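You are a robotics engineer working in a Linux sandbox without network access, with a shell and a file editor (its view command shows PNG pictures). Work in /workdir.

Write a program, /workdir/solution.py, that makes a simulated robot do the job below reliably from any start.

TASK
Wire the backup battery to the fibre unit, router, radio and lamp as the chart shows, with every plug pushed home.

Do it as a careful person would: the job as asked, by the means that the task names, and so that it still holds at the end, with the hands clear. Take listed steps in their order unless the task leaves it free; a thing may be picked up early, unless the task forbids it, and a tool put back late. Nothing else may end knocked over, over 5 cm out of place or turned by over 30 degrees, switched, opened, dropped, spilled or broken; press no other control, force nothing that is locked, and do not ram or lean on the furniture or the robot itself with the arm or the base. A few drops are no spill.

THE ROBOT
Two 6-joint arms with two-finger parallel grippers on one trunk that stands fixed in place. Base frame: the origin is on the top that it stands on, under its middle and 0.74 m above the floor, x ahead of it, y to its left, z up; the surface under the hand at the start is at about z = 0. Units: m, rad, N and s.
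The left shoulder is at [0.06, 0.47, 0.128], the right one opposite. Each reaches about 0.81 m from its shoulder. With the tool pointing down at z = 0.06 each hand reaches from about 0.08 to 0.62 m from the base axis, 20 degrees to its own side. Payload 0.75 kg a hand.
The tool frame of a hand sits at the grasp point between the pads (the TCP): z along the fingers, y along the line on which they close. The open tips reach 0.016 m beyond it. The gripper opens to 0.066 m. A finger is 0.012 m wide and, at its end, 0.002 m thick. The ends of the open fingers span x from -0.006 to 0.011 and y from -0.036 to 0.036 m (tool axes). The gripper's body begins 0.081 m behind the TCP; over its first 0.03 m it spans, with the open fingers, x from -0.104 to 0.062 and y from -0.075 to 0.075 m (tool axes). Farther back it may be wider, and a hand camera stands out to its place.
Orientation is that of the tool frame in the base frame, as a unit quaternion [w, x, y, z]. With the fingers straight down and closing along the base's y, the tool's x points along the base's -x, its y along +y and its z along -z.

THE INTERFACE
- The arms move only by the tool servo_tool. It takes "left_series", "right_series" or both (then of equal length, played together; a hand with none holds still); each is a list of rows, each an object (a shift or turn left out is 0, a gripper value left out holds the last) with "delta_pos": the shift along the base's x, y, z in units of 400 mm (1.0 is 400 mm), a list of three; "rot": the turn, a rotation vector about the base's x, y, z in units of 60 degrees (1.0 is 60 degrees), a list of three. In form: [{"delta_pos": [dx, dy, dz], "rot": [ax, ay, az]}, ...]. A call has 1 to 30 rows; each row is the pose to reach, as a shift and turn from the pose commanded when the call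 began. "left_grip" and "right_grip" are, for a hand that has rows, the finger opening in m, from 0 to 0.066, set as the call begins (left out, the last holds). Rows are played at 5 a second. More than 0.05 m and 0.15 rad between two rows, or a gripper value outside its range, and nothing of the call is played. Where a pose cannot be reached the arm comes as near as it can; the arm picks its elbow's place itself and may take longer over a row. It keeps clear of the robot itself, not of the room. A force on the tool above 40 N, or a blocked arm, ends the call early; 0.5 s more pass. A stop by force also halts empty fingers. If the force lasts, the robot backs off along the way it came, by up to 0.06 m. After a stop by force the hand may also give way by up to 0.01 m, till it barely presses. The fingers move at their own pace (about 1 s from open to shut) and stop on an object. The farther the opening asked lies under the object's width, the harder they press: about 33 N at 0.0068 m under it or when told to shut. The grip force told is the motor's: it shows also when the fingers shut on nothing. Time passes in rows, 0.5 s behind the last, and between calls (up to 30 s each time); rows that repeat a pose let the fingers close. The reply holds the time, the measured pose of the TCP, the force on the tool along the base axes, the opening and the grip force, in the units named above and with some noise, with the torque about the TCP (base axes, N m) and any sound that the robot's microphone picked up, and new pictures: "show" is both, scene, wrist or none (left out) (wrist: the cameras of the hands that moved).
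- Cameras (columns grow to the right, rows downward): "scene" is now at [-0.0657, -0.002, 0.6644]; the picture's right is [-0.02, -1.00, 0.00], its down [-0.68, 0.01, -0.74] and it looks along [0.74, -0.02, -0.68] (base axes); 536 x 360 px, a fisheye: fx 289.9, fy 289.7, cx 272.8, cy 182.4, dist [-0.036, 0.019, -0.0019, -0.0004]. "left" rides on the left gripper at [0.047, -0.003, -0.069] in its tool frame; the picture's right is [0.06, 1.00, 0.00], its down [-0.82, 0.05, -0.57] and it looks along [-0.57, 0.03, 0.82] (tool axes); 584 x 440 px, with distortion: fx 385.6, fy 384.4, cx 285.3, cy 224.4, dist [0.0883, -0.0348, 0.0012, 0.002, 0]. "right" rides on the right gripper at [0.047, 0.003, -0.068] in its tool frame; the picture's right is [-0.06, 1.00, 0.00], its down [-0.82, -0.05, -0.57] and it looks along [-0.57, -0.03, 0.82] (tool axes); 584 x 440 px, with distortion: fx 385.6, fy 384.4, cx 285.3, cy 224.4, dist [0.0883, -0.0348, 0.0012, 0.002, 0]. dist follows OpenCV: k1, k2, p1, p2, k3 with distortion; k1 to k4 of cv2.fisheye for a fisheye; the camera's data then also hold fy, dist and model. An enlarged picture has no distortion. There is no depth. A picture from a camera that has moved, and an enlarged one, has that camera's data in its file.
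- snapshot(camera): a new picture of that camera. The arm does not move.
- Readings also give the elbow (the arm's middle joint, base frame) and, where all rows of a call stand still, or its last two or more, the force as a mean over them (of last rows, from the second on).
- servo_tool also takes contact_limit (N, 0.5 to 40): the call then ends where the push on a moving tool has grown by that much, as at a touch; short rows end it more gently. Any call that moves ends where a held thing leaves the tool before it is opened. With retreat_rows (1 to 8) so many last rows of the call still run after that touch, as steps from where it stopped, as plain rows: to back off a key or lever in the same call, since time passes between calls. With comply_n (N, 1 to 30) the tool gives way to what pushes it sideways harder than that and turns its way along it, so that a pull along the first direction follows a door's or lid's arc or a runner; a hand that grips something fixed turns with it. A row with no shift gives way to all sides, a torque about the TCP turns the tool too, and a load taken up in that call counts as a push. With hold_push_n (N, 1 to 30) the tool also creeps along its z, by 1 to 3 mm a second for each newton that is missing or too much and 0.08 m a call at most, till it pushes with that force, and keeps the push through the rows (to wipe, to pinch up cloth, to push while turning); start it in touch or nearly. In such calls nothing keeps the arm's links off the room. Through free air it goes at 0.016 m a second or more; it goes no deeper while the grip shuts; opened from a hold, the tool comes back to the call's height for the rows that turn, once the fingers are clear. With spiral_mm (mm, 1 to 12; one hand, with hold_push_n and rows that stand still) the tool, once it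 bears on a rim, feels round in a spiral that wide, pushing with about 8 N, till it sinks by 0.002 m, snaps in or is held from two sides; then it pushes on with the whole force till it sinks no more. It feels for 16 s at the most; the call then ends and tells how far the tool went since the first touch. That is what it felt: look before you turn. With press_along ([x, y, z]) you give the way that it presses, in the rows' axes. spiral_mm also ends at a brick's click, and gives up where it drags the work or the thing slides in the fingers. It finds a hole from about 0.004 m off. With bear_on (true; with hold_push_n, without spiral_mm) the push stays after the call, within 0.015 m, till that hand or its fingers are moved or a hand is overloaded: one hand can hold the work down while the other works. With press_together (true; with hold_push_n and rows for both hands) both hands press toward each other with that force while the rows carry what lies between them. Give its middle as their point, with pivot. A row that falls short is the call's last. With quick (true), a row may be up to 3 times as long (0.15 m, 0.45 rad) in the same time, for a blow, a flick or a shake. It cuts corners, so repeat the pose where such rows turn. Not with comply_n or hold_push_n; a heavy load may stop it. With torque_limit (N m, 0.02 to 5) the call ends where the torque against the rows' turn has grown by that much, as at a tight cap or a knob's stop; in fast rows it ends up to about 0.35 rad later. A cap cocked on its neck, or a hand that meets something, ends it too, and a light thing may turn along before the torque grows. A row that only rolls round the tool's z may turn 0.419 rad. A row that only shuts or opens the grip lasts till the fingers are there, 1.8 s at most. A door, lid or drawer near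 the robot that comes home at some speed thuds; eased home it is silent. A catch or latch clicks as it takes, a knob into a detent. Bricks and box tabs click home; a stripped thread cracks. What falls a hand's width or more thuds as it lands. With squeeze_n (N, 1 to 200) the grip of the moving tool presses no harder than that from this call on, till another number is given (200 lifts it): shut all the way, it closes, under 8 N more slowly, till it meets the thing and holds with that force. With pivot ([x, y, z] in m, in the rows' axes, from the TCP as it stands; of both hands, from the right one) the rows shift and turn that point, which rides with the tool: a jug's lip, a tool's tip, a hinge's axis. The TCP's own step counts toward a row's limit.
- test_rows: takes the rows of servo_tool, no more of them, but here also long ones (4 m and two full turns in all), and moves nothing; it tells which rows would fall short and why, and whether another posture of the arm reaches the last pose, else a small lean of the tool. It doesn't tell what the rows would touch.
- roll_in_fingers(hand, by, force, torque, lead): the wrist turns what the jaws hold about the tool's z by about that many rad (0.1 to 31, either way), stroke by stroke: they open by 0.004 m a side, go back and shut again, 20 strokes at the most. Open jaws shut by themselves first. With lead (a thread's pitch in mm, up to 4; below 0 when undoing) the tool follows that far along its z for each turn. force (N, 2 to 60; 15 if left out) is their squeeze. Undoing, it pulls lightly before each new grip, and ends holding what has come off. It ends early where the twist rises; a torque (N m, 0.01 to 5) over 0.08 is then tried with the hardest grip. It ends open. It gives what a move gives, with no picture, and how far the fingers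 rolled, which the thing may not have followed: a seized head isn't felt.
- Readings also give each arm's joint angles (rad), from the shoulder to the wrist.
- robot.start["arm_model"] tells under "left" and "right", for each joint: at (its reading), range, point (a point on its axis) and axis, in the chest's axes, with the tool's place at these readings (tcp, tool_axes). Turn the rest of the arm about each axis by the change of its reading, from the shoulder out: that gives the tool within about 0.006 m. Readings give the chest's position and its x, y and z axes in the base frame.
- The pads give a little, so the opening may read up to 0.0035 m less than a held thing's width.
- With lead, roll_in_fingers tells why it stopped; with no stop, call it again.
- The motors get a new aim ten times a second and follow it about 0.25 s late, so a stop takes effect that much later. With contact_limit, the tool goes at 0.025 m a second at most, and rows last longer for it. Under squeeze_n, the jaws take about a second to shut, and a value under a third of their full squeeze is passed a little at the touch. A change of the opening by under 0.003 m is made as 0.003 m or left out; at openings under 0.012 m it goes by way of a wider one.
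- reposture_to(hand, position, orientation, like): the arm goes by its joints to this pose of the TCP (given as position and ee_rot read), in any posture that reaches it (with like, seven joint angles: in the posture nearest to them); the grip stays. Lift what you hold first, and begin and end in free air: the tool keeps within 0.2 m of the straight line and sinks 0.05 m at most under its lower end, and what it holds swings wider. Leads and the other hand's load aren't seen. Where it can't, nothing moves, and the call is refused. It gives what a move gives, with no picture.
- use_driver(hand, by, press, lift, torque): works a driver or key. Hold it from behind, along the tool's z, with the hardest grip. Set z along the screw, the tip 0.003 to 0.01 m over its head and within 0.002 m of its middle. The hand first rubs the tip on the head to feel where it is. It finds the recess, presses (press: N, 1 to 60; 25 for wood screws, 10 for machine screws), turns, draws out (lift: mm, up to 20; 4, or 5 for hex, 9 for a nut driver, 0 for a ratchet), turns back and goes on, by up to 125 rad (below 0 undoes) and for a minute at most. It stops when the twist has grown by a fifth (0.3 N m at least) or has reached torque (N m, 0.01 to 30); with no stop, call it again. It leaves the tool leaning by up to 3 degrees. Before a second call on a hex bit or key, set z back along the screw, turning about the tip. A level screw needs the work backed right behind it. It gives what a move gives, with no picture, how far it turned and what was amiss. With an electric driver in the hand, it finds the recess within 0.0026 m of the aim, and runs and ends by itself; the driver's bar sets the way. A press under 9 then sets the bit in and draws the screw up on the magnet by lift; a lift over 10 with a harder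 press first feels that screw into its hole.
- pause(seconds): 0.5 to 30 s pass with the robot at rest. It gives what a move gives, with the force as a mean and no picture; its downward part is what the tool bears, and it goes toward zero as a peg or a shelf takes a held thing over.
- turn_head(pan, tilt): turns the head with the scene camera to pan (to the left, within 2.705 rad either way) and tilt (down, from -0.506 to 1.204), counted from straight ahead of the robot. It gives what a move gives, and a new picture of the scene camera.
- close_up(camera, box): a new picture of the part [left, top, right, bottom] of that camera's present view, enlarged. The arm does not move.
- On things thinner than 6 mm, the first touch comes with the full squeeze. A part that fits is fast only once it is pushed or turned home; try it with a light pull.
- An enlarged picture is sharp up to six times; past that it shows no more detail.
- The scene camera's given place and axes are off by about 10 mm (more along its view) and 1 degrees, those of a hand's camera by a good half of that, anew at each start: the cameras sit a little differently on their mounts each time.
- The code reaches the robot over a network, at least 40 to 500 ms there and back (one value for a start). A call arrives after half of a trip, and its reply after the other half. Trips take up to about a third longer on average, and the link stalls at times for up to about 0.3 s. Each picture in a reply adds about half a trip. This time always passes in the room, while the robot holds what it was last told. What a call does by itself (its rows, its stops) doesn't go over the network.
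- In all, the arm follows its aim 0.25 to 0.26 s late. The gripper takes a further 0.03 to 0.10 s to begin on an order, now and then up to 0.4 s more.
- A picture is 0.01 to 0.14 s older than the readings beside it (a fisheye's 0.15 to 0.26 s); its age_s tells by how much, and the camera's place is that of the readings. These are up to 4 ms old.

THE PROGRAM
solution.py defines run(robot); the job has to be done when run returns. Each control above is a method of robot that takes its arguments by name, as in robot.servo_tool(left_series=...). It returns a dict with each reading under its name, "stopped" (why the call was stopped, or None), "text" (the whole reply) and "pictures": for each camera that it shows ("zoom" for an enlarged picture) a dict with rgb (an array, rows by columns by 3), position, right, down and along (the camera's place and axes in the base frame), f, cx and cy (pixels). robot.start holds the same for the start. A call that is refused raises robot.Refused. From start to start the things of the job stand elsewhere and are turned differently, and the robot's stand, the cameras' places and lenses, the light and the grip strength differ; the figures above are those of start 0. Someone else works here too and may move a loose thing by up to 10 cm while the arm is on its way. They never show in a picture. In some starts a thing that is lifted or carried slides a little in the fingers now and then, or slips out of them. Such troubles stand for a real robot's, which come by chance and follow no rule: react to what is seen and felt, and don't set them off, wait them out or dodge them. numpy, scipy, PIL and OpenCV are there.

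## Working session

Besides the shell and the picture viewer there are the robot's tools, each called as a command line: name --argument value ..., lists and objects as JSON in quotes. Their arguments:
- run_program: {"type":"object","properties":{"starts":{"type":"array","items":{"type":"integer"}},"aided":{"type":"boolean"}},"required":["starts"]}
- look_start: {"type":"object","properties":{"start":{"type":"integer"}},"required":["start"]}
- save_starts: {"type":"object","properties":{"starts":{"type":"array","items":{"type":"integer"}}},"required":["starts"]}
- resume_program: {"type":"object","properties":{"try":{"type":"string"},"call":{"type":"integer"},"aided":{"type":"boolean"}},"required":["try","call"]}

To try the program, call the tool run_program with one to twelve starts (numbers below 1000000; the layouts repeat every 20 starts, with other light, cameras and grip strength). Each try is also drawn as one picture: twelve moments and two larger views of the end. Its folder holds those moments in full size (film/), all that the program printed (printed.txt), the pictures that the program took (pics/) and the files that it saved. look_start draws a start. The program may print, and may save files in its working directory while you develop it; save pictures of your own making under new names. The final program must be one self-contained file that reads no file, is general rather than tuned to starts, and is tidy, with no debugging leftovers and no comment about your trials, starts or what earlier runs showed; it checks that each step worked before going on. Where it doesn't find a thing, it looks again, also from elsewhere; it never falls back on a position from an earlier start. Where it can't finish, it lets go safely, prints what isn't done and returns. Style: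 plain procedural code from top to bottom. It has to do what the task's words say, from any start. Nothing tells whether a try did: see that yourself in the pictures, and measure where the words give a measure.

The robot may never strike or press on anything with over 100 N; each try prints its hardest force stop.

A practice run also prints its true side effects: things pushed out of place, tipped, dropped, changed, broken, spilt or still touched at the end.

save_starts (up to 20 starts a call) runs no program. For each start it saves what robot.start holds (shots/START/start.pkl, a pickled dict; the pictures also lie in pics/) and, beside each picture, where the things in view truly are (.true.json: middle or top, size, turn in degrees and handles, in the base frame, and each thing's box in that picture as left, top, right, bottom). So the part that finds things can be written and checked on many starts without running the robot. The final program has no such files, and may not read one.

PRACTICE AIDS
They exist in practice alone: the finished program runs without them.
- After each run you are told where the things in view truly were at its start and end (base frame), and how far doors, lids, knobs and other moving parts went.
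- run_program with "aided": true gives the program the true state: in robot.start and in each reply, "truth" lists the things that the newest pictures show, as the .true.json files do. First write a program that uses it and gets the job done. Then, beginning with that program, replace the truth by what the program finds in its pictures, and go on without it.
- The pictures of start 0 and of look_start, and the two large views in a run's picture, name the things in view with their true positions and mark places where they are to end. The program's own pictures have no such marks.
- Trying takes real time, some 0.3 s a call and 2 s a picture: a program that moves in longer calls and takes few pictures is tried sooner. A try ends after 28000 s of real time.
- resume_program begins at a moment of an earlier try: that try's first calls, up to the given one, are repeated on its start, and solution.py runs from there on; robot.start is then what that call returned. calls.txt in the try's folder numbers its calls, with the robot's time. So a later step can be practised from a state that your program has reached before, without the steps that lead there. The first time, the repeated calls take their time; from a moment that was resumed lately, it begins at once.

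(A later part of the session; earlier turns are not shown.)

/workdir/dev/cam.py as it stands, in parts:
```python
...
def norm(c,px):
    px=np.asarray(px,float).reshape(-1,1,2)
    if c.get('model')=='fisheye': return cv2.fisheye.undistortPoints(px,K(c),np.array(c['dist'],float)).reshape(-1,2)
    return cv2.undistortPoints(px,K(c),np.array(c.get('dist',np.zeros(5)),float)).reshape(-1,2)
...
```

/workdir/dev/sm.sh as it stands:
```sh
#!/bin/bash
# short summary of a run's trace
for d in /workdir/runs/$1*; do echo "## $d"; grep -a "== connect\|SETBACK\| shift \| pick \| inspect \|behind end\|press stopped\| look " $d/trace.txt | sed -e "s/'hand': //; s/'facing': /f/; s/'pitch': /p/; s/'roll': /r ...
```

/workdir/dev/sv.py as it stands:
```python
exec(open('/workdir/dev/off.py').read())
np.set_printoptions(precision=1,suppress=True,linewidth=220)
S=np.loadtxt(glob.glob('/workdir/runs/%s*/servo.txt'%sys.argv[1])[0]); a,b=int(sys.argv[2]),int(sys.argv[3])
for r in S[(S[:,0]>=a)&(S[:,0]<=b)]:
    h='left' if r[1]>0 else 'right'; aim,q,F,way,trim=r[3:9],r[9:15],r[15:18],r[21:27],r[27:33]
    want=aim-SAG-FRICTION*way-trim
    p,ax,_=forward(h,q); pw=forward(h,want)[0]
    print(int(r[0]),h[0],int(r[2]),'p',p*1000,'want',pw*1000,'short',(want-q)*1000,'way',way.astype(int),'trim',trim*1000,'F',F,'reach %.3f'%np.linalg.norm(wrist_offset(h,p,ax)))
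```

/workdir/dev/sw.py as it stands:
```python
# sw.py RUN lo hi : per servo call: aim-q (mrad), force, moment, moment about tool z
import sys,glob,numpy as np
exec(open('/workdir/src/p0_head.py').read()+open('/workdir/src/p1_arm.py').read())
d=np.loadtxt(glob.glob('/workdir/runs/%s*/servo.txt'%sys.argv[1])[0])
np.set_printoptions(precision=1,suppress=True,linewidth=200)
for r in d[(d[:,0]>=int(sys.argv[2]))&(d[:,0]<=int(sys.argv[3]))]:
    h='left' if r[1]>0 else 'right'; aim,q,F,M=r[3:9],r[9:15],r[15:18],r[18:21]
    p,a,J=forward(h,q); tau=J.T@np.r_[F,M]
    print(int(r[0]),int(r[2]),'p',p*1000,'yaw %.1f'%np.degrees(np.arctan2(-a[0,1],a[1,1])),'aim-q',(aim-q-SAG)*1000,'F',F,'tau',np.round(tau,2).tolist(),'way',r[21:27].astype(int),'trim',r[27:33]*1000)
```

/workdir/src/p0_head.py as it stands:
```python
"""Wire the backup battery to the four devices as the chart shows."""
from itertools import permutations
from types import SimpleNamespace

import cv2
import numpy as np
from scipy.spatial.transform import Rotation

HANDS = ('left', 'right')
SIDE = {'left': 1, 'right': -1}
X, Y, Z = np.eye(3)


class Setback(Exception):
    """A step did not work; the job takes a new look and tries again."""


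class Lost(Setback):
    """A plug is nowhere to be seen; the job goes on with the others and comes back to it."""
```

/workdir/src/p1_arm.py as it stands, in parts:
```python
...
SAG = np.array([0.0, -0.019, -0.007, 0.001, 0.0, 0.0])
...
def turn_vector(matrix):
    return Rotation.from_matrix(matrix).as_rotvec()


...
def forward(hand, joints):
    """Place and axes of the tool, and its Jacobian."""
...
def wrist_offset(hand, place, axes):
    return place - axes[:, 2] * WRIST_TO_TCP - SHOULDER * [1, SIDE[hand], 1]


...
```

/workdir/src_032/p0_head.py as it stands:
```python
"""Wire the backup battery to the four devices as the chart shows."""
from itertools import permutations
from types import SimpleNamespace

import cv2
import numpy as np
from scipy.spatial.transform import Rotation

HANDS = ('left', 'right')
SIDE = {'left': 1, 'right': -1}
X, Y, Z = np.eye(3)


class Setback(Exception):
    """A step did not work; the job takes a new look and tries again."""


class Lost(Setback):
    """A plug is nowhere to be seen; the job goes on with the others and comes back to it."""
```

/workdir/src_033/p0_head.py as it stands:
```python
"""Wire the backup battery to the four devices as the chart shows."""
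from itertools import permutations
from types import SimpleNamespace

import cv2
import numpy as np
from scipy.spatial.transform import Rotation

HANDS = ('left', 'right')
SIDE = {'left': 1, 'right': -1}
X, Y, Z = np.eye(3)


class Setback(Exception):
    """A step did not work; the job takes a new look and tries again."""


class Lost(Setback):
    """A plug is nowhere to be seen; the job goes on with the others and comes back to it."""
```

View /workdir/view/m.png

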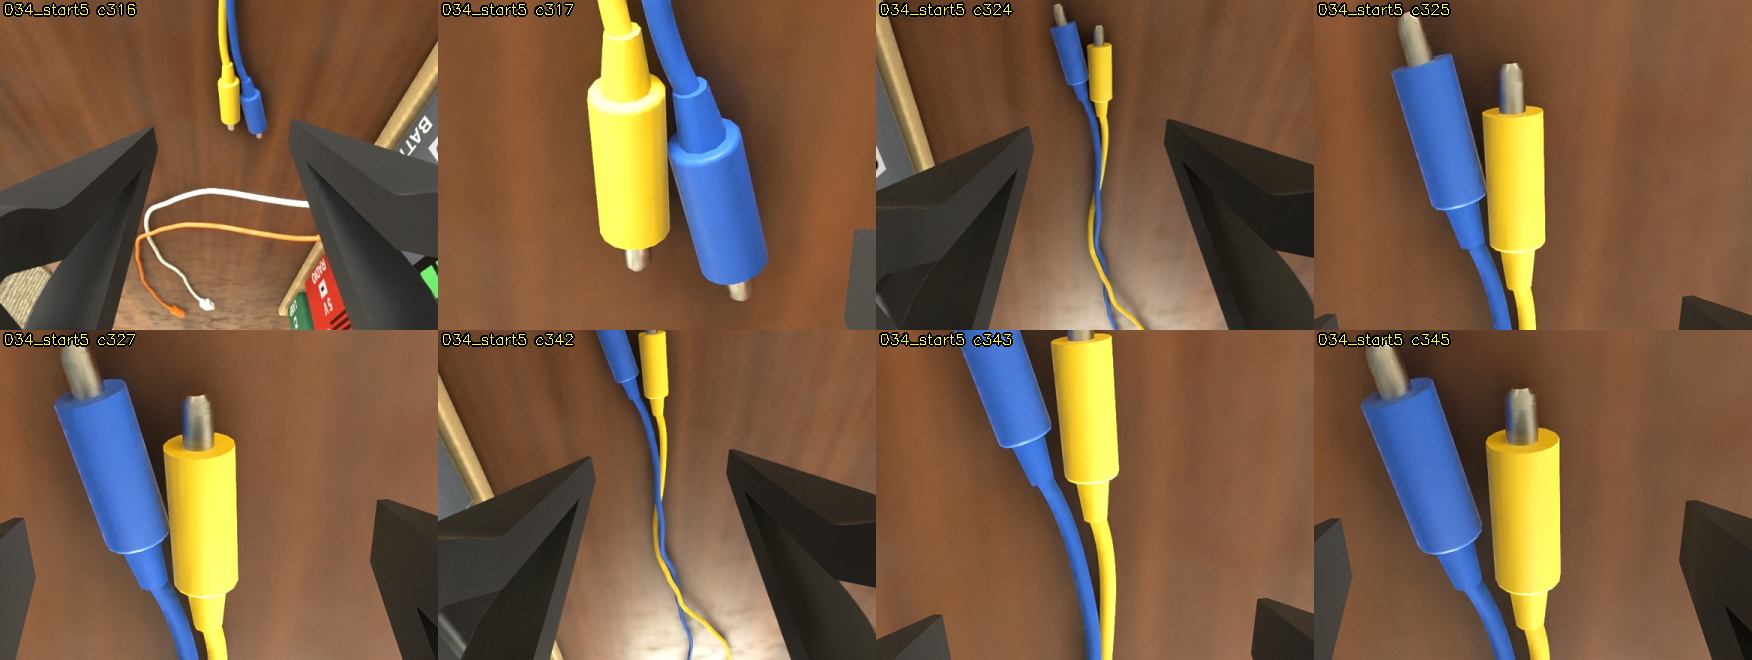

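```bash
cd /workdir && dev/sm.sh 034_start5 | grep -v "== connect" | cut -c1-130 | awk 'NR>48' | head -14; grep -a -n "steps farther" runs/034_start5/trace.txt | head -3;  grep -a -B12 -m1 "steps farther" runs/034_start5/trace.txt | cut -c1-200
```

```text
377 716 shift [0.4369 -0.1218 0.008] 95.02 to [0.4736 -0.1542 0.006] 173.7 {'right', f0, p0, r0}
381 727 pick yellow round {'right', f0, p0, r0} [0.4355 -0.1049 0.006] 96.62 0.008 1
396 764 look right -0.1542 [[0.4866 -0.1072 1.595]]
400 770 pick yellow round {'right', f180, p18, r0, l0} [0.4874 -0.097 0.005] 112.7 -0.005 0
406 782 SETBACK the fingers missed the yellow plug
410 791 look right -0.1095 [[0.4906 -0.1085 1.595]]
413 794 shift [0.4902 -0.1104 0.008] 111.1 to [0.4136 -0.1692 0.006] 169.7 {'right', f0, p0, r0}
417 804 pick yellow round {'right', f0, p0, r0} [0.4888 -0.096 0.006] 112.4 0.000 0
432 840 look right -0.078 [[0.4456 -0.1277 1.6]]
436 846 pick blue round {'right', f180, p18, r0, l0} [0.4426 -0.1145 0.005] 121.1 -0.005 0
442 858 SETBACK the fingers missed the blue plug
446 867 look right -0.1284 [[0.4456 -0.1264 1.6]]
449 870 shift [0.4473 -0.1271 0.009] 118.9 to [0.4736 -0.089 0.006] 167.8 {'right', f0, p0, r0}
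453 880 pick blue round {'right', f0, p0, r0} [0.4453 -0.1105 0.006] 120.6 0.008 0
260:499 957 SETBACK row 1 steps farther than a row can; nothing moved
262:506 964 SETBACK row 1 steps farther than a row can; nothing moved
264:513 971 SETBACK row 1 steps farther than a row can; nothing moved
479 934 == connect 12 V 934
481 939 look right -0.097 [[0.4666 -0.093 1.591]]
482 939 recognise blue round 1.534 0.9975 lead 1.534 [0.4675 -0.095 0.007] bearing 143.8 tilt [-1.84 1.198] 1
483 942 SETBACK the right arm stopped: stopped in row 6 (right hand): the force on the tool passed its limit at 40 N (the readings are from after the stop); the commanded pose is now the measured one
486 946 == connect 12 V 945.9
487 948 SETBACK the right arm stopped: stopped in row 5 (right hand): the force on the tool passed its limit at 40 N (the readings are from after the stop); the commanded pose is now the measured one
489 950 == connect 12 V 950.4
491 952 look right -0.095 [[0.4656 -0.093 1.595]]
492 952 recognise blue round 1.546 0.998 lead 1.546 [0.4669 -0.095 0.007] bearing 143.9 tilt [-1.534 0.023] 1
494 954 shift [0.4669 -0.095 0.007] 143.9 to [0.4136 -0.089 0.006] 161.5 {'hand': 'right', 'facing': 0, 'pitch': 0, 'roll': 0}
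498 957 recognise blue round 1.525 0.9979 lead 1.525 [0.4667 -0.094 0.007] bearing 144 tilt [-1.618 -0.014] 1
498 957 pick blue round {'hand': 'right', 'facing': 0, 'pitch': 0, 'roll': 0} [0.4667 -0.094 0.007] 144 -0.005 0
499 957 SETBACK row 1 steps farther than a row can; nothing moved
```

```bash
cd /workdir && awk '$1>=400 && $1<=410 || $1>=436 && $1<=484' runs/034_start5/trace.txt | grep -av "recognise" | cut -c1-200; python3 dev/sw.py 034_start5 478 503 | cut -c1-250; python3 - <<'E'
import numpy as np
np.set_printoptions(precision=2,suppress=True,linewidth=200)
d=np.loadtxt('/workdir/runs/034_start5/servo.txt')
for r in d[(d[:,0]>=474)&(d[:,0]<=503)]: print(int(r[0]),r[3:9],r[9:15])
E
```

```text
400 770 pick yellow round {'hand': 'right', 'facing': 180, 'pitch': 18, 'roll': 0, 'lean': 0, 'cost': np.float64(30.090831289519418)} [0.4874 -0.097 0.005] 112.7 -0.005 0
405 780  down [-2.279 -4.867 -14.58] 0.017
406 782 SETBACK the fingers missed the yellow plug
408 786 == connect 9 V 786.2
410 791 look right -0.1095 [[0.4906 -0.1085 1.595]]
436 846 pick blue round {'hand': 'right', 'facing': 180, 'pitch': 18, 'roll': 0, 'lean': 0, 'cost': np.float64(31.968706555478146)} [0.4426 -0.1145 0.005] 121.1 -0.005 0
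441 856  down [-2.791 -2.879 -8.459] 0.017
442 858 SETBACK the fingers missed the blue plug
444 862 == connect 12 V 861.9
446 867 look right -0.1284 [[0.4456 -0.1264 1.6]]
449 870 shift [0.4473 -0.1271 0.009] 118.9 to [0.4736 -0.089 0.006] 167.8 {'hand': 'right', 'facing': 0, 'pitch': 0, 'roll': 0}
453 880 pick blue round {'hand': 'right', 'facing': 0, 'pitch': 0, 'roll': 0} [0.4453 -0.1105 0.006] 120.6 0.008 0
458 890  down [1.043 -0.49 -1.61] 0.016
464 903 == connect 12 V 903.3
467 911 look right -0.089 [[0.4696 -0.096 1.59]]
471 917 pick blue round {'hand': 'right', 'facing': 180, 'pitch': 18, 'roll': 0, 'lean': 0, 'cost': np.float64(31.968706555478146)} [0.4691 -0.084 0.004] 145.2 -0.005 0
476 928  down [-1.122 -4.986 -14.35] 0.017
477 930 SETBACK the fingers missed the blue plug
479 934 == connect 12 V 934
481 939 look right -0.097 [[0.4666 -0.093 1.591]]
483 942 SETBACK the right arm stopped: stopped in row 6 (right hand): the force on the tool passed its limit at 40 N (the readings are from after the stop); the commanded pose is now the measured one
478 0 p [479.3 -82.6  35.4] yaw 146.1 aim-q [-10.6 -55.1 120.6  26.8 -88.5 -33.7] F [-1.1  1.1 -1.9] tau [0.9, 1.0, 0.48, 0.09, -0.08, -0.03] way [-1 -1  1  1 -1 -1] trim [ -8.1 -30.   30.   17.  -30.  -27.3]
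479 0 p [491.  -84.7  80.9] yaw 147.1 aim-q [ -10.7 -121.1  290.6   17.1 -171.2  -47.6] F [-5.  -3.5  1. ] tau [0.32, -0.58, 0.2, 0.03, 0.91, 0.03] way [-1  1 -1  1  1  1] trim [ -8.1 -30.   30.   17.  -30.  -27.3]
480 0 p [488.4 -94.9 239.6] yaw 171.6 aim-q [   6.4 -532.8  978.6   -8.1 -605.4  198.5] F [17.9 21.  10.3] tau [2.23, -2.47, -3.17, 0.6, -5.49, -0.04] way [ 1 -1  1 -1 -1 -1] trim [ -8.1 -30.   30.   17.  -30.  -27.3]
483 1 p [490.7 -97.1 263.4] yaw 173.5 aim-q [   5.1 -485.5  959.2    5.8 -557.2  234.9] F [10.3 11.5 11.2] tau [1.24, -4.4, -3.52, -0.02, -3.79, -0.02] way [ 1 -1  1 -1 -1  1] trim [ -8.1 -30.   30.   17.  -30.  -27.3]
484 1 p [490.4 -98.1 257.3] yaw 173.6 aim-q [  0.5   9.    6.8   2.  -11.1   7. ] F [11.1 13.7 12.5] tau [1.94, -4.99, -4.0, 0.08, -4.31, -0.04] way [ 1 -1  1 -1 -1  1] trim [ -8.1 -30.   30.   17.  -30.  -27.3]
485 0 p [489.8 -98.5 254.9] yaw 173.5 aim-q [ 0.  13.6 10.6 -1.  -7.5  1. ] F [15.6 19.1 17.6] tau [2.47, -7.02, -5.55, -0.11, -5.92, 0.05] way [ 1 -1  1 -1 -1  1] trim [ -8.1 -30.   30.   17.  -30.  -27.3]
486 0 p [489.1 -97.6 254.6] yaw 174.3 aim-q [  24.  -310.6  477.3   16.5 -253.4   95.8] F [21.8 25.8 18.7] tau [2.97, -6.34, -5.78, 0.2, -7.56, 0.02] way [ 1 -1  1 -1 -1  1] trim [ -8.1 -30.   30.   17.  -30.  -27.3]
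487 1 p [ 500.4 -102.7  230.9] yaw 173.0 aim-q [  28.7 -545.7  968.8   -0.5 -594.2  253.2] F [11.2 13.5 10.4] tau [1.96, -4.24, -3.55, 0.19, -4.01, -0.05] way [ 1 -1  1 -1 -1  1] trim [ -8.1 -30.   30.   17.  -30.  -27.3]
488 0 p [ 500.8 -102.5  230.5] yaw 173.1 aim-q [-0.  22.1 -1.4 -0.7  4.9  0. ] F [1.6 1.6 0.9] tau [-0.01, -0.02, -0.05, 0.05, -0.17, 0.02] way [ 1 -1  1 -1 -1  1] trim [ -8.1 -30.   30.   17.  -30.  -27.3]
489 0 p [ 500.6 -101.1  230.7] yaw 173.9 aim-q [  22.2 -303.9  450.    14.9 -239.9   81.1] F [10.7 13.1  6.1] tau [1.74, -1.62, -2.04, 0.32, -3.39, 0.01] way [ 1 -1 -1 -1  1 -1] trim [ -8.1 -30.   30.   17.  -30.  -27.3]
490 0 p [ 513.1 -106.7  211.5] yaw 173.8 aim-q [  56.5 -578.1  969.2  -26.  -574.2  273.2] F [17.1 17.4 15.6] tau [1.71, -6.92, -5.36, -0.14, -5.39, -0.03] way [ 1 -1  1 -1 -1  1] trim [ -8.1 -30.   30.   17.  -30.  -27.3]
493 0 p [ 515.8 -103.9  204.7] yaw 173.8 aim-q [  59.5 -563.8  918.3  -45.2 -522.3  246.9] F [ 1.   0.9 -1.9] tau [0.09, 1.06, 0.37, 0.15, -0.33, 0.01] way [ 1 -1  1 -1 -1  1] trim [ -8.1 -30.   30.   17.  -30.  -27.3]
495 0 p [ 515.6 -104.3  205.9] yaw 173.8 aim-q [ -51.2 -260.1  615.6  268.8 -291.5 2213. ] F [2.9 3.  0.3] tau [0.38, -0.01, -0.42, 0.11, -1.0, -0.0] way [-1  1  1  1 -1  1] trim [ -8.1 -30.   30.   17.  -30.  -27.3]
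496 0 p [ 514.6 -103.7  199.4] yaw 172.6 aim-q [ -86.5 -200.9  747.2  431.9 -385.9 3731.9] F [-3.6 -2.6 -8.8] tau [-0.0, 5.03, 3.08, 0.56, 1.49, 0.02] way [-1  1  1  1 -1  1] trim [ -8.1 -30.   30.   17.  -30.  -27.3]
500 0 p [ 514.6 -103.8  200.2] yaw 172.6 aim-q [ -86.5 -198.8  745.7  432.  -385.  3731.9] F [-2.3 -2.3 -6.3] tau [-0.3, 3.64, 2.26, 0.28, 1.13, -0.01] way [-1  1  1  1 -1  1] trim [ -8.1 -30.   30.   17.  -30.  -27.3]
502 0 p [ 514.7 -104.   199.3] yaw 172.5 aim-q [ -86.4 -193.3  731.2  432.1 -379.7 3728.9] F [-1.2 -1.7 -5.6] tau [-0.51, 3.33, 2.01, 0.18, 0.89, 0.06] way [ 1 -1 -1 -1  1 -1] trim [ -8.1 -30.   30.   17.  -30.  -27.3]
474 [ 0.65  0.94  0.68  0.27  1.59 -1.9 ] [ 0.65  1.03  0.54  0.24  1.7  -1.87]
475 [ 0.64  0.92  0.7   0.29  1.55 -1.93] [ 0.65  1.    0.58  0.27  1.64 -1.89]
476 [ 0.64  0.92  0.74  0.3   1.51 -1.94] [ 0.65  0.99  0.64  0.27  1.58 -1.91]
477 [ 0.64  0.92  0.74  0.3   1.51 -1.94] [ 0.65  0.99  0.63  0.27  1.6  -1.91]
478 [ 0.64  0.92  0.74  0.3   1.51 -1.94] [ 0.65  0.99  0.63  0.27  1.6  -1.9 ]
479 [ 0.63  0.97  0.53  0.29  1.67 -1.91] [ 0.64  1.11  0.24  0.28  1.84 -1.87]
480 [ 0.88  0.39  1.04 -0.48  1.31 -2.16] [ 0.87  0.94  0.07 -0.47  1.92 -2.36]
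483 [ 0.88  0.39  1.03 -0.49  1.33 -2.17] [ 0.87  0.9   0.08 -0.5   1.89 -2.4 ]
484 [ 0.87  0.9   0.08 -0.5   1.89 -2.4 ] [ 0.87  0.91  0.08 -0.5   1.9  -2.41]
485 [ 0.87  0.91  0.08 -0.5   1.9  -2.41] [ 0.87  0.91  0.08 -0.5   1.9  -2.41]
486 [ 0.9   0.59  0.54 -0.48  1.65 -2.33] [ 0.87  0.92  0.07 -0.49  1.91 -2.42]
487 [ 0.87  0.39  1.04 -0.47  1.31 -2.16] [ 0.85  0.95  0.08 -0.47  1.9  -2.41]
488 [ 0.85  0.95  0.08 -0.47  1.9  -2.41] [ 0.85  0.95  0.09 -0.48  1.9  -2.41]
489 [ 0.87  0.63  0.52 -0.45  1.66 -2.34] [ 0.85  0.95  0.08 -0.47  1.9  -2.42]
490 [ 0.87  0.39  1.04 -0.47  1.31 -2.16] [ 0.82  0.98  0.08 -0.45  1.88 -2.43]
493 [ 0.88  0.39  1.03 -0.49  1.33 -2.17] [ 0.82  0.98  0.12 -0.45  1.85 -2.41]
495 [ 0.77  0.7   0.72 -0.18  1.56 -0.2 ] [ 0.82  0.98  0.12 -0.45  1.85 -2.42]
496 [ 0.73  0.75  0.88 -0.01  1.46  1.35] [ 0.82  0.97  0.14 -0.44  1.85 -2.38]
500 [ 0.73  0.75  0.88 -0.01  1.46  1.35] [ 0.82  0.97  0.15 -0.44  1.85 -2.38]
502 [ 0.73  0.75  0.88 -0.01  1.46  1.35] [ 0.82  0.97  0.16 -0.44  1.84 -2.38]
```

```bash
cd /workdir && cat > dev/sd.py <<'E'
# drift between aim and true pose per servo call
import sys,glob,numpy as np
exec(open('/workdir/src/p0_head.py').read()+open('/workdir/src/p1_arm.py').read())
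d=np.loadtxt(glob.glob('/workdir/runs/%s*/servo.txt'%sys.argv[1])[0])
np.set_printoptions(precision=1,suppress=True,linewidth=200)
for r in d[(d[:,0]>=int(sys.argv[2]))&(d[:,0]<=int(sys.argv[3]))]:
    h='left' if r[1]>0 else 'right'; aim,q=r[3:9],r[9:15]
    p,a,_=forward(h,q); pa,aa,_=forward(h,aim-SAG)
    print(int(r[0]),h[0],int(r[2]),'p',p*1000,'p-aim',(p-pa)*1000,'rot',np.degrees(turn_vector(a@aa.T)),'reach aim %.3f'%np.linalg.norm(wrist_offset(h,*forward(h,aim)[:2])),'aim',np.round(aim,2).tolist())
E
python3 dev/sd.py 034_start5 345 408
```

```text
346 r 0 p [429.4 -98.2  43.9] p-aim [ 1.9  1.1 13.2] rot [ 0.9  0.8 -0.1] reach aim 0.536 aim [0.8, 0.68, 1.17, -0.04, 1.28, 2.23]
347 r 0 p [430.1 -98.3  32.8] p-aim [ 2.3  5.1 18.4] rot [1.4 0.3 0.1] reach aim 0.532 aim [0.8, 0.7, 1.19, -0.04, 1.25, 2.23]
348 r 0 p [431.6 -98.6  25.5] p-aim [ 3.8  6.  23.7] rot [ 1.9 -0.1  0. ] reach aim 0.530 aim [0.8, 0.71, 1.21, -0.04, 1.22, 2.23]
349 r 0 p [431.  -98.5  22.1] p-aim [ 3.2  6.1 20.3] rot [1.8 0.  0.1] reach aim 0.530 aim [0.8, 0.71, 1.21, -0.04, 1.22, 2.23]
350 r 1 p [ 430.9 -100.1   34.5] p-aim [ -2.3   0.8 -19.8] rot [-0.4  2.2  0.2] reach aim 0.539 aim [0.8, 0.65, 1.15, -0.04, 1.31, 2.22]
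351 r 0 p [ 431.6 -100.2   34.4] p-aim [ 3.3  2.8 11.8] rot [ 1.1 -1.2  0. ] reach aim 0.539 aim [0.79, 0.71, 1.15, -0.02, 1.31, 2.21]
352 r 0 p [ 436.2 -100.6   66.1] p-aim [ 2.3  0.1 -1.2] rot [0.4 0.  0. ] reach aim 0.544 aim [0.8, 0.64, 1.11, -0.05, 1.36, 2.22]
353 r 0 p [ 464.3 -109.5  182.4] p-aim [ 3.1  2.9 -1.3] rot [-1.2  2.4 -0.7] reach aim 0.549 aim [0.85, 0.47, 1.07, -0.34, 1.38, -0.24]
354 r 0 p [ 482.9 -117.8  249.2] p-aim [4.4 4.  4.1] rot [-1.5 -0.1 -0.9] reach aim 0.548 aim [0.88, 0.39, 1.07, -0.54, 1.32, -2.13]
357 r 0 p [ 480.6 -151.6  243.1] p-aim [3.1 3.9 4.1] rot [-1.5 -0.2 -0.7] reach aim 0.528 aim [0.83, 0.3, 1.22, -0.54, 1.27, -2.11]
359 r 0 p [ 457.1 -133.   169.8] p-aim [ 2.4  4.8 19.8] rot [1.3 0.4 0.2] reach aim 0.538 aim [0.81, 0.47, 1.15, -0.3, 1.39, 0.37]
360 r 0 p [ 433.3 -125.9   79.9] p-aim [ 3.1  5.1 17.3] rot [ 1.8 -1.8  0.3] reach aim 0.532 aim [0.77, 0.6, 1.2, -0.08, 1.38, 2.25]
363 r 0 p [ 430.3 -100.1   41.9] p-aim [ 2.1  0.1 13.8] rot [ 1.  -0.9 -0.1] reach aim 0.536 aim [0.8, 0.69, 1.17, -0.04, 1.28, 2.24]
365 r 0 p [431.4 -98.1  42. ] p-aim [ 3.2  2.2 13.9] rot [ 1.5 -1.3 -0. ] reach aim 0.536 aim [0.8, 0.69, 1.17, -0.04, 1.28, 2.24]
366 r 0 p [430.4 -99.5  30.3] p-aim [ 0.5  2.4 14.5] rot [ 1.1 -1.4  0.3] reach aim 0.537 aim [0.79, 0.71, 1.16, -0.03, 1.28, 2.23]
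367 r 0 p [435.4 -98.2  24.5] p-aim [ 4.4  3.2 20.5] rot [ 1.6 -1.8  0. ] reach aim 0.537 aim [0.79, 0.73, 1.16, -0.02, 1.26, 2.23]
368 r 0 p [435.9 -97.6  22. ] p-aim [ 4.9  3.8 18. ] rot [ 1.7 -1.7 -0. ] reach aim 0.537 aim [0.79, 0.73, 1.16, -0.02, 1.26, 2.23]
369 r 1 p [ 432.7 -100.1   32.3] p-aim [  1.7  -1.7 -20.5] rot [ 0.1 -0.1 -0.1] reach aim 0.543 aim [0.79, 0.67, 1.11, -0.02, 1.35, 2.22]
370 r 0 p [ 433.2 -100.1   31.9] p-aim [ 3.1  2.9 11.5] rot [ 1.  -1.2 -0.1] reach aim 0.537 aim [0.79, 0.71, 1.16, -0.02, 1.29, 2.22]
371 r 0 p [434.6 -98.1  61. ] p-aim [ 1.9  0.2 -2.5] rot [ 0.   0.1 -0.1] reach aim 0.546 aim [0.79, 0.66, 1.1, -0.03, 1.37, 2.23]
372 r 0 p [ 460.6 -110.3  174.8] p-aim [3.1 2.5 1.9] rot [-0.4  2.3 -0.6] reach aim 0.553 aim [0.84, 0.5, 1.04, -0.3, 1.42, -0.13]
373 r 0 p [ 481.9 -120.1  240. ] p-aim [4.3 4.1 3. ] rot [-1.3 -0.1 -1. ] reach aim 0.550 aim [0.87, 0.4, 1.06, -0.52, 1.35, -2.14]
376 r 0 p [ 482.  -151.1  242.3] p-aim [4.  5.1 5.9] rot [-1.7 -0.4 -0.6] reach aim 0.532 aim [0.83, 0.32, 1.19, -0.52, 1.3, -2.12]
378 r 0 p [ 458.5 -134.5  161. ] p-aim [ 2.4  4.5 17.6] rot [1.1 0.8 0.4] reach aim 0.544 aim [0.8, 0.51, 1.11, -0.27, 1.44, 0.36]
379 r 0 p [ 440.3 -125.4   78.9] p-aim [ 4.9  3.8 17.8] rot [ 1.6 -1.7  0.4] reach aim 0.540 aim [0.76, 0.64, 1.14, -0.06, 1.42, 2.26]
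382 r 0 p [435.8 -99.1  41.4] p-aim [ 2.2  0.8 14.6] rot [ 1.  -1.2 -0.1] reach aim 0.544 aim [0.79, 0.72, 1.11, -0.02, 1.33, 2.25]
384 r 0 p [435.3 -97.8  41.7] p-aim [ 1.7  2.1 14.9] rot [ 1.3 -1.  -0.2] reach aim 0.544 aim [0.79, 0.72, 1.11, -0.02, 1.33, 2.25]
385 r 0 p [437.3 -99.5  29.5] p-aim [ 2.9  5.3 18.9] rot [ 2.  -1.6 -0.4] reach aim 0.541 aim [0.78, 0.74, 1.13, -0.03, 1.3, 2.25]
386 r 0 p [438.3 -99.5  16.2] p-aim [ 4.4  5.7 19. ] rot [ 1.9 -1.8 -0.2] reach aim 0.540 aim [0.78, 0.76, 1.14, -0.03, 1.28, 2.24]
387 r 0 p [438.5 -99.9  14.6] p-aim [ 4.6  5.3 17.4] rot [ 1.7 -1.8 -0.2] reach aim 0.540 aim [0.78, 0.76, 1.14, -0.03, 1.28, 2.24]
388 r 0 p [438.7 -99.1  48.8] p-aim [ 1.   0.7 -3.2] rot [-0.1 -0.5 -0.2] reach aim 0.548 aim [0.78, 0.69, 1.08, -0.02, 1.37, 2.24]
389 r 0 p [ 476.9 -153.1   35.4] p-aim [ 3.4  5.6 17.6] rot [ 1.7  0.2 -0.3] reach aim 0.534 aim [0.64, 0.7, 1.18, 0.0, 1.28, 0.75]
390 r 0 p [ 479.  -151.2   28.7] p-aim [ 3.7  5.  13.3] rot [ 1.8  0.8 -0.4] reach aim 0.531 aim [0.65, 0.69, 1.2, -0.0, 1.24, 0.76]
391 r 0 p [ 479.6 -152.    28.7] p-aim [ 4.3  4.2 13.3] rot [ 1.7  0.6 -0.1] reach aim 0.531 aim [0.65, 0.69, 1.2, -0.0, 1.24, 0.76]
392 r 0 p [ 481.2 -149.9   57.9] p-aim [ 1.1  2.5 -1.8] rot [ 0.6  1.7 -0.1] reach aim 0.545 aim [0.64, 0.66, 1.1, 0.02, 1.36, 0.74]
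393 r 0 p [ 483.2 -149.2  157.9] p-aim [4.7 3.7 3. ] rot [-0.7  2.4 -0.7] reach aim 0.551 aim [0.72, 0.51, 1.05, -0.19, 1.45, -0.46]
394 r 0 p [ 481.6 -152.   223.5] p-aim [4.2 2.9 4.7] rot [-1.5  0.4 -1.3] reach aim 0.537 aim [0.81, 0.36, 1.16, -0.45, 1.34, -1.78]
395 r 0 p [ 481.4 -151.6  240.4] p-aim [4.2 3.8 4.2] rot [-1.3 -0.1 -1.1] reach aim 0.533 aim [0.83, 0.32, 1.19, -0.52, 1.31, -2.13]
398 r 0 p [ 494. -127.   74.] p-aim [ 3.4  3.  17.7] rot [-1.  -0.1  0.5] reach aim 0.558 aim [0.58, 0.74, 0.99, 0.25, 1.38, -1.41]
401 r 0 p [ 491.  -105.9   39.8] p-aim [ 4.6  3.7 18.8] rot [-0.9 -0.   0.2] reach aim 0.560 aim [0.6, 0.81, 0.98, 0.29, 1.31, -1.44]
403 r 0 p [ 490.7 -105.9   38.8] p-aim [ 4.3  3.7 17.8] rot [-0.9  0.1  0.2] reach aim 0.560 aim [0.6, 0.81, 0.98, 0.29, 1.31, -1.44]
404 r 0 p [ 494.2 -102.2   33.3] p-aim [ 1.2  3.  -0.9] rot [-2.2  1.3  0.7] reach aim 0.556 aim [0.6, 0.77, 1.01, 0.31, 1.25, -1.46]
405 r 0 p [ 495.7 -100.1   31.3] p-aim [3.  0.4 1.6] rot [-2.3  1.2  0.1] reach aim 0.555 aim [0.6, 0.78, 1.02, 0.32, 1.23, -1.47]
406 r 0 p [494.5 -98.3  32.3] p-aim [1.8 2.2 2.6] rot [-1.7  1.6  0.1] reach aim 0.555 aim [0.6, 0.78, 1.02, 0.32, 1.23, -1.47]
407 r 0 p [494.5 -99.3  30.3] p-aim [1.8 1.2 0.6] rot [-2.   1.4  0. ] reach aim 0.555 aim [0.6, 0.78, 1.02, 0.32, 1.23, -1.47]
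408 r 0 p [ 501.5 -105.3   71. ] p-aim [-0.1  2.2 -4.9] rot [-2.1  2.3  0.6] reach aim 0.566 aim [0.58, 0.74, 0.93, 0.31, 1.35, -1.45]
```

```bash
cd /workdir && python3 dev/sv.py 034_start5 382 407 | cut -c1-220; python3 dev/sd.py 034_start5 409 480 | cut -c1-150
```

```text
382 r 0 p [435.8 -99.1  41.4] want [434.9 -99.8  41. ] short [-0.6  1.  -0.4  2.3  5.9 -4. ] way [ 1  1 -1  1 -1 -1] trim [-0.  13.4  4.2 -3.7 -1.9  4.3] F [ -9.1 -10.9   0.4] reach 0.542
384 r 0 p [435.3 -97.8  41.7] want [435.4 -99.4  41.2] short [-0.8 -0.3  2.3 -4.2  2.1 -1.6] way [ 1  1 -1  1 -1 -1] trim [-0.4 14.   4.  -2.3  1.6  1.9] F [-8.5 -8.2 -0.7] reach 0.543
385 r 0 p [437.3 -99.5  29.5] want [437.  -98.9  28.9] short [ 1.   6.3 -9.5  0.5  9.3 -6.5] way [-1  1  1 -1 -1 -1] trim [-0.4 14.   4.  -2.3  1.6  1.9] F [2.3 1.3 3.4] reach 0.541
386 r 0 p [438.3 -99.5  16.2] want [437.1 -99.3  15.9] short [ 0.4  0.3  0.5  4.2  2.7 -1.2] way [-1  1  1 -1 -1 -1] trim [ 0.1 17.8 -1.6 -2.   7.2 -2. ] F [1.1 1.1 3.8] reach 0.539
387 r 0 p [438.5 -99.9  14.6] want [437.1 -99.3  15.9] short [ 0.5 -3.2  1.3  6.3  2.8 -1.2] way [-1  1  1 -1 -1 -1] trim [ 0.1 17.8 -1.6 -2.   7.2 -2. ] F [-3.8 -2.7  3.5] reach 0.540
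388 r 0 p [438.7 -99.1  48.8] want [437.1 -99.3  50.9] short [-0.5 -6.8  5.   6.4  2.3 -3.4] way [-1 -1 -1  1  1 -1] trim [ 0.1 17.8 -1.6 -2.   7.2 -2. ] F [ 0.9  2.2 -6.9] reach 0.547
389 r 0 p [ 476.9 -153.1   35.4] want [ 477.6 -154.7   36.4] short [  7.2 -23.5  39.1 -28.2 -42.9  11.9] way [-1  1  1  1 -1 -1] trim [ 0.1 17.8 -1.6 -2.   7.2 -2. ] F [0.1 0.3 4.3] reach 0.540
390 r 0 p [ 479.  -151.2   28.7] want [ 477.6 -154.7   18.4] short [  7.3  -2.   39.5 -30.2 -41.2  13.9] way [ 1 -1  1 -1 -1  1] trim [ 0.1 17.8 -1.6 -2.   7.2 -2. ] F [6.3 5.2 1.7] reach 0.537
391 r 0 p [ 479.6 -152.    28.7] want [ 477.6 -154.7   18.4] short [  7.7  -2.   39.5 -26.  -41.2  17.9] way [ 1 -1  1 -1 -1  1] trim [ 0.1 17.8 -1.6 -2.   7.2 -2. ] F [-2.5 -2.7  0.3] reach 0.537
392 r 0 p [ 481.2 -149.9   57.9] want [ 480.1 -152.5   58.7] short [  5.1 -29.7  50.3 -21.  -44.   10.7] way [ 1 -1 -1 -1  1  1] trim [ 0.1 17.8 -1.6 -2.   7.2 -2. ] F [ 3.8  2.8 -4.5] reach 0.550
393 r 0 p [ 483.2 -149.2  157.9] want [ 479.9 -151.9  158. ] short [   5.1  -67.2  118.6  -14.4 -102.2   17.9] way [ 1 -1  1 -1 -1 -1] trim [ 0.1 17.8 -1.6 -2.   7.2 -2. ] F [16.1 14.4  3.7] reach 0.565
394 r 0 p [ 481.6 -152.   223.5] want [ 478.4 -154.1  221.9] short [ -7.  -49.9  84.9  18.1 -77.4   9.7] way [ 1 -1  1 -1 -1 -1] trim [ 0.1 17.8 -1.6 -2.   7.2 -2. ] F [13.  13.8  5.1] reach 0.548
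395 r 0 p [ 481.4 -151.6  240.4] want [ 478.  -154.7  239.3] short [ -8.7 -44.1  70.3  21.2 -60.3   8.2] way [ 1 -1  1 -1 -1 -1] trim [ 0.1 17.8 -1.6 -2.   7.2 -2. ] F [11.2 13.2  4.2] reach 0.542
398 r 0 p [ 494. -127.   74.] want [ 493.5 -127.1   75.9] short [ -5.  -50.4  89.5  18.3 -86.8 -17.9] way [-1  1  1  1 -1 -1] trim [ 0.1 17.8 -1.6 -2.   7.2 -2. ] F [2.2 1.4 4.1] reach 0.568
401 r 0 p [ 491.  -105.9   39.8] want [ 491.8 -107.7   40.9] short [ -7.6 -50.1  93.9  18.2 -90.4 -26.8] way [ 1  1  1  1 -1 -1] trim [ 0.1 17.8 -1.6 -2.   7.2 -2. ] F [0.2 1.5 3.9] reach 0.570
403 r 0 p [ 490.7 -105.9   38.8] want [ 489.2 -108.2   32.9] short [ -3.  -21.4  61.2   6.2 -52.6 -10.7] way [ 1  1  1  1 -1 -1] trim [ -4.4 -12.3  30.    8.9 -30.  -18.1] F [0.1 0.2 2. ] reach 0.570
404 r 0 p [ 494.2 -102.2   33.3] want [ 491.9 -103.6   29.1] short [ -3.2 -21.9  58.1  14.8 -48.7  -8. ] way [-1 -1  1  1 -1 -1] trim [ -4.4 -12.3  30.    8.9 -30.  -18.1] F [18.9 13.  -2.4] reach 0.566
405 r 0 p [ 495.7 -100.1   31.3] want [ 490.4 -100.1   16.7] short [  3.6  -3.4  57.6  10.  -52.3 -11.9] way [-1 -1  1  1 -1 -1] trim [ -6.3 -25.4  30.   17.8 -30.  -22.9] F [17.8 11.8 -1. ] reach 0.565
406 r 0 p [494.5 -98.3  32.3] want [ 490.4 -100.1   16.7] short [  3.6  -1.8  55.6  -2.  -51.1  -9.9] way [-1 -1  1  1 -1 -1] trim [ -6.3 -25.4  30.   17.8 -30.  -22.9] F [11.4  7.2 -0.9] reach 0.565
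407 r 0 p [494.5 -99.3  30.3] want [ 490.4 -100.1   16.7] short [  3.3  -0.8  47.9   3.  -44.2  -9.9] way [-1 -1  1  1 -1 -1] trim [ -6.3 -25.4  30.   17.8 -30.  -22.9] F [17.5 11.6 -1.5] reach 0.564
409 r 0 p [ 479.2 -108.8  251.1] p-aim [4.  3.6 2.7] rot [-1.5 -0.1 -0.9] reach aim 0.555 aim [0.88, 0.4, 1.02, -0.5, 1.34, -2.17]
412 r 0 p [ 479.3 -154.3  252.9] p-aim [3.8 4.4 5.8] rot [-1.3 -0.3 -0.4] reach aim 0.528 aim [0.82, 0.28, 1.22, -0.5, 1.27, -2.15]
414 r 0 p [ 488.5 -127.5  171.1] p-aim [ 0.8  2.2 14.7] rot [0.7 1.2 0.7] reach aim 0.566 aim [0.75, 0.59, 0.93, -0.22, 1.48, 0.34]
415 r 0 p [ 495.2 -111.2   94. ] p-aim [2.6 3.3 3.9] rot [ 0.8 -0.1  0.3] reach aim 0.580 aim [0.7, 0.78, 0.78, -0.04, 1.54, 1.89]
418 r 0 p [493.  -96.2  54.5] p-aim [ 4.9  2.6 18.6] rot [ 1.9 -1.3  0.1] reach aim 0.577 aim [0.71, 0.86, 0.81, 0.0, 1.44, 1.88]
420 r 0 p [492.3 -96.1  53.9] p-aim [ 4.2  2.7 18. ] rot [ 1.9 -1.1  0.1] reach aim 0.577 aim [0.71, 0.86, 0.81, 0.0, 1.44, 1.88]
421 r 0 p [492.6 -97.3  36.2] p-aim [ 3.3  1.5 16. ] rot [ 1.5 -1.   0.1] reach aim 0.580 aim [0.72, 0.9, 0.79, -0.03, 1.45, 1.9]
422 r 0 p [491.7 -98.2  17.9] p-aim [ 5.3  3.  18.9] rot [ 1.9 -1.3  0.3] reach aim 0.577 aim [0.72, 0.92, 0.82, -0.03, 1.42, 1.91]
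423 r 0 p [491.2 -98.3  16.4] p-aim [ 4.8  2.9 17.4] rot [ 1.8 -1.1 -0.1] reach aim 0.577 aim [0.72, 0.92, 0.82, -0.03, 1.42, 1.91]
424 r 0 p [492.  -97.   50.6] p-aim [ 1.3  0.5 -4.5] rot [ 0.1  0.8 -0.2] reach aim 0.584 aim [0.72, 0.87, 0.73, -0.03, 1.52, 1.9]
425 r 0 p [ 417.5 -169.7   41.2] p-aim [ 4.9  4.8 19.4] rot [ 2.  -0.3  0.2] reach aim 0.477 aim [0.7, 0.5, 1.53, 0.0, 1.12, 0.88]
426 r 0 p [ 416.8 -170.3   21.1] p-aim [ 5.2  4.  17.2] rot [2.  0.2 0.2] reach aim 0.473 aim [0.7, 0.53, 1.55, -0.01, 1.08, 0.88]
427 r 0 p [ 416.6 -170.8   20.9] p-aim [ 5.   3.5 17. ] rot [ 1.8  0.2 -0.4] reach aim 0.473 aim [0.7, 0.53, 1.55, -0.01, 1.08, 0.88]
428 r 0 p [ 415.8 -169.7   55.1] p-aim [-0.9  1.3  1.2] rot [0.5 1.7 0.1] reach aim 0.485 aim [0.69, 0.45, 1.48, 0.02, 1.19, 0.86]
429 r 0 p [ 441.9 -141.9  165.8] p-aim [2.2 1.1 6.6] rot [-0.3  2.1 -0.7] reach aim 0.524 aim [0.77, 0.39, 1.25, -0.16, 1.34, -0.33]
430 r 0 p [480.7 -99.9 241. ] p-aim [ 1.4 -0.8 13.5] rot [-0.8 -0.5 -1.2] reach aim 0.554 aim [0.88, 0.44, 1.03, -0.47, 1.29, -2.11]
431 r 0 p [480.7 -99.8 241.2] p-aim [ 1.4 -0.7 13.7] rot [-0.8 -0.5 -1.2] reach aim 0.554 aim [0.88, 0.44, 1.03, -0.47, 1.29, -2.11]
434 r 0 p [ 460.3 -147.2   82.3] p-aim [ 5.5  3.6 17.7] rot [-1.2 -0.5  0.3] reach aim 0.524 aim [0.56, 0.59, 1.25, 0.31, 1.31, -1.6]
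437 r 0 p [ 449.7 -125.    41.8] p-aim [ 6.5  2.7 16.7] rot [-1.3 -0.3  0.1] reach aim 0.520 aim [0.61, 0.65, 1.27, 0.34, 1.22, -1.63]
439 r 0 p [ 449.4 -125.1   40.9] p-aim [ 6.2  2.6 15.8] rot [-1.3 -0.2  0.1] reach aim 0.520 aim [0.61, 0.65, 1.27, 0.34, 1.22, -1.63]
440 r 0 p [ 450.1 -119.6   35.6] p-aim [4.  0.5 2. ] rot [-2.3  1.   0.2] reach aim 0.517 aim [0.61, 0.63, 1.29, 0.37, 1.17, -1.65]
441 r 0 p [ 448.4 -115.5   26.1] p-aim [ 6.9  2.1 17.6] rot [-0.9 -0.1  0.3] reach aim 0.516 aim [0.62, 0.67, 1.3, 0.38, 1.14, -1.66]
442 r 0 p [ 448.3 -114.7   27.3] p-aim [ 6.8  2.9 18.8] rot [-0.7 -0.   0. ] reach aim 0.516 aim [0.62, 0.67, 1.3, 0.38, 1.14, -1.66]
443 r 0 p [ 448.  -115.2   25. ] p-aim [ 6.5  2.4 16.5] rot [-1.   0.1  0.2] reach aim 0.516 aim [0.62, 0.67, 1.3, 0.38, 1.14, -1.66]
444 r 0 p [ 454.8 -121.    62.2] p-aim [-0.5  1.7 -1.6] rot [-2.   1.6  0.6] reach aim 0.528 aim [0.59, 0.61, 1.22, 0.37, 1.26, -1.65]
445 r 0 p [ 478.1 -124.7  245. ] p-aim [3.7 4.3 3.1] rot [-1.2  0.1 -1.1] reach aim 0.544 aim [0.86, 0.36, 1.11, -0.49, 1.31, -2.17]
448 r 0 p [ 479.6 -104.8  244.1] p-aim [ 2.4 -0.6 13.5] rot [-1.  -1.  -0.7] reach aim 0.556 aim [0.88, 0.44, 1.02, -0.48, 1.33, -2.17]
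450 r 0 p [ 460.7 -121.1  154. ] p-aim [ 2.1  3.2 13.7] rot [0.9 1.  0.4] reach aim 0.547 aim [0.77, 0.52, 1.08, -0.16, 1.4, 0.32]
451 r 0 p [ 450.5 -131.9   88.2] p-aim [ 2.6  3.3 19.2] rot [ 1.8 -1.1  0.2] reach aim 0.533 aim [0.71, 0.6, 1.18, 0.02, 1.34, 1.75]
454 r 0 p [ 444.6 -104.9   50.4] p-aim [ 2.9  0.5 15.1] rot [ 1.4 -0.7 -0.2] reach aim 0.536 aim [0.74, 0.67, 1.17, 0.06, 1.26, 1.75]
456 r 0 p [ 445.2 -103.9   50.1] p-aim [ 3.5  1.5 14.7] rot [ 1.5 -0.7 -0.4] reach aim 0.536 aim [0.74, 0.67, 1.17, 0.06, 1.26, 1.75]
457 r 0 p [ 446.3 -106.    32.2] p-aim [ 4.1  1.3 14.2] rot [ 1.7 -0.8 -0.4] reach aim 0.538 aim [0.76, 0.71, 1.15, 0.01, 1.27, 1.78]
458 r 0 p [ 444.2 -105.4   18.1] p-aim [ 5.2  4.2 18.6] rot [ 2.1 -1.3 -0.3] reach aim 0.535 aim [0.76, 0.74, 1.17, 0.0, 1.24, 1.79]
459 r 0 p [ 443.8 -105.1   17.8] p-aim [ 4.8  4.5 18.3] rot [ 2.  -1.3  0. ] reach aim 0.535 aim [0.76, 0.74, 1.17, 0.0, 1.24, 1.79]
460 r 0 p [ 444.3 -104.1   51.5] p-aim [ 0.6  1.1 -2.7] rot [0.5 0.5 0.1] reach aim 0.544 aim [0.76, 0.67, 1.11, 0.0, 1.33, 1.79]
461 r 0 p [477.1 -89.1  36.9] p-aim [ 3.2  4.7 18.5] rot [ 2.   0.3 -0.3] reach aim 0.574 aim [0.74, 0.87, 0.85, -0.01, 1.43, 0.95]
462 r 0 p [475.8 -88.8  17.9] p-aim [ 3.9  3.8 17.4] rot [ 1.8  0.4 -0.2] reach aim 0.570 aim [0.74, 0.89, 0.88, -0.01, 1.38, 0.95]
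463 r 0 p [474.9 -87.6  14.6] p-aim [ 3.   5.  14.1] rot [ 2.1  0.3 -0.2] reach aim 0.570 aim [0.74, 0.89, 0.88, -0.01, 1.38, 0.95]
464 r 0 p [473.2 -84.3  42.9] p-aim [-1.1  2.4 -4.6] rot [0.3 1.8 0.2] reach aim 0.579 aim [0.74, 0.85, 0.79, 0.02, 1.48, 0.94]
465 r 0 p [478.7 -95.7 202.3] p-aim [4.4 3.8 1.8] rot [-1.7  1.2 -1.1] reach aim 0.565 aim [0.85, 0.52, 0.93, -0.35, 1.42, -1.3]
466 r 0 p [478.9 -99.9 240.6] p-aim [3.4 5.1 2.6] rot [-1.6 -0.1 -0.9] reach aim 0.554 aim [0.88, 0.42, 1.03, -0.49, 1.31, -2.13]
469 r 0 p [ 487.1 -109.2   73.3] p-aim [ 0.9  1.5 -3.4] rot [-2.5  1.2  0.1] reach aim 0.591 aim [0.61, 0.89, 0.64, 0.25, 1.67, -1.89]
472 r 0 p [478.6 -89.3  42.1] p-aim [3.5 0.6 2.5] rot [-2.4  0.4 -0.1] reach aim 0.588 aim [0.65, 0.94, 0.68, 0.27, 1.59, -1.9]
474 r 0 p [478.9 -89.2  42.5] p-aim [3.8 0.7 2.9] rot [-2.2  0.4 -0.1] reach aim 0.588 aim [0.65, 0.94, 0.68, 0.27, 1.59, -1.9]
475 r 0 p [479.8 -82.4  44.2] p-aim [ 0.2  3.6 -0.4] rot [-2.3  0.7  0.5] reach aim 0.586 aim [0.64, 0.92, 0.7, 0.29, 1.55, -1.93]
476 r 0 p [479.2 -83.1  31. ] p-aim [ 1.4  1.8 -1.4] rot [-2.3  0.4  0.4] reach aim 0.583 aim [0.64, 0.92, 0.74, 0.3, 1.51, -1.94]
477 r 0 p [479.  -82.9  34.6] p-aim [1.2 2.  2.2] rot [-2.3  0.4  0.5] reach aim 0.583 aim [0.64, 0.92, 0.74, 0.3, 1.51, -1.94]
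478 r 0 p [479.3 -82.6  35.4] p-aim [1.5 2.3 3. ] rot [-2.2  0.4  0.3] reach aim 0.583 aim [0.64, 0.92, 0.74, 0.3, 1.51, -1.94]
479 r 0 p [491.  -84.7  80.9] p-aim [ 1.7  2.7 13.9] rot [-1.5 -0.5  0.6] reach aim 0.598 aim [0.63, 0.97, 0.53, 0.29, 1.67, -1.91]
480 r 0 p [488.4 -94.9 239.6] p-aim [ 13.   15.7 -11.5] rot [-6.3  8.8 -5.2] reach aim 0.553 aim [0.88, 0.39, 1.04, -0.48, 1.31, -2.16]
```

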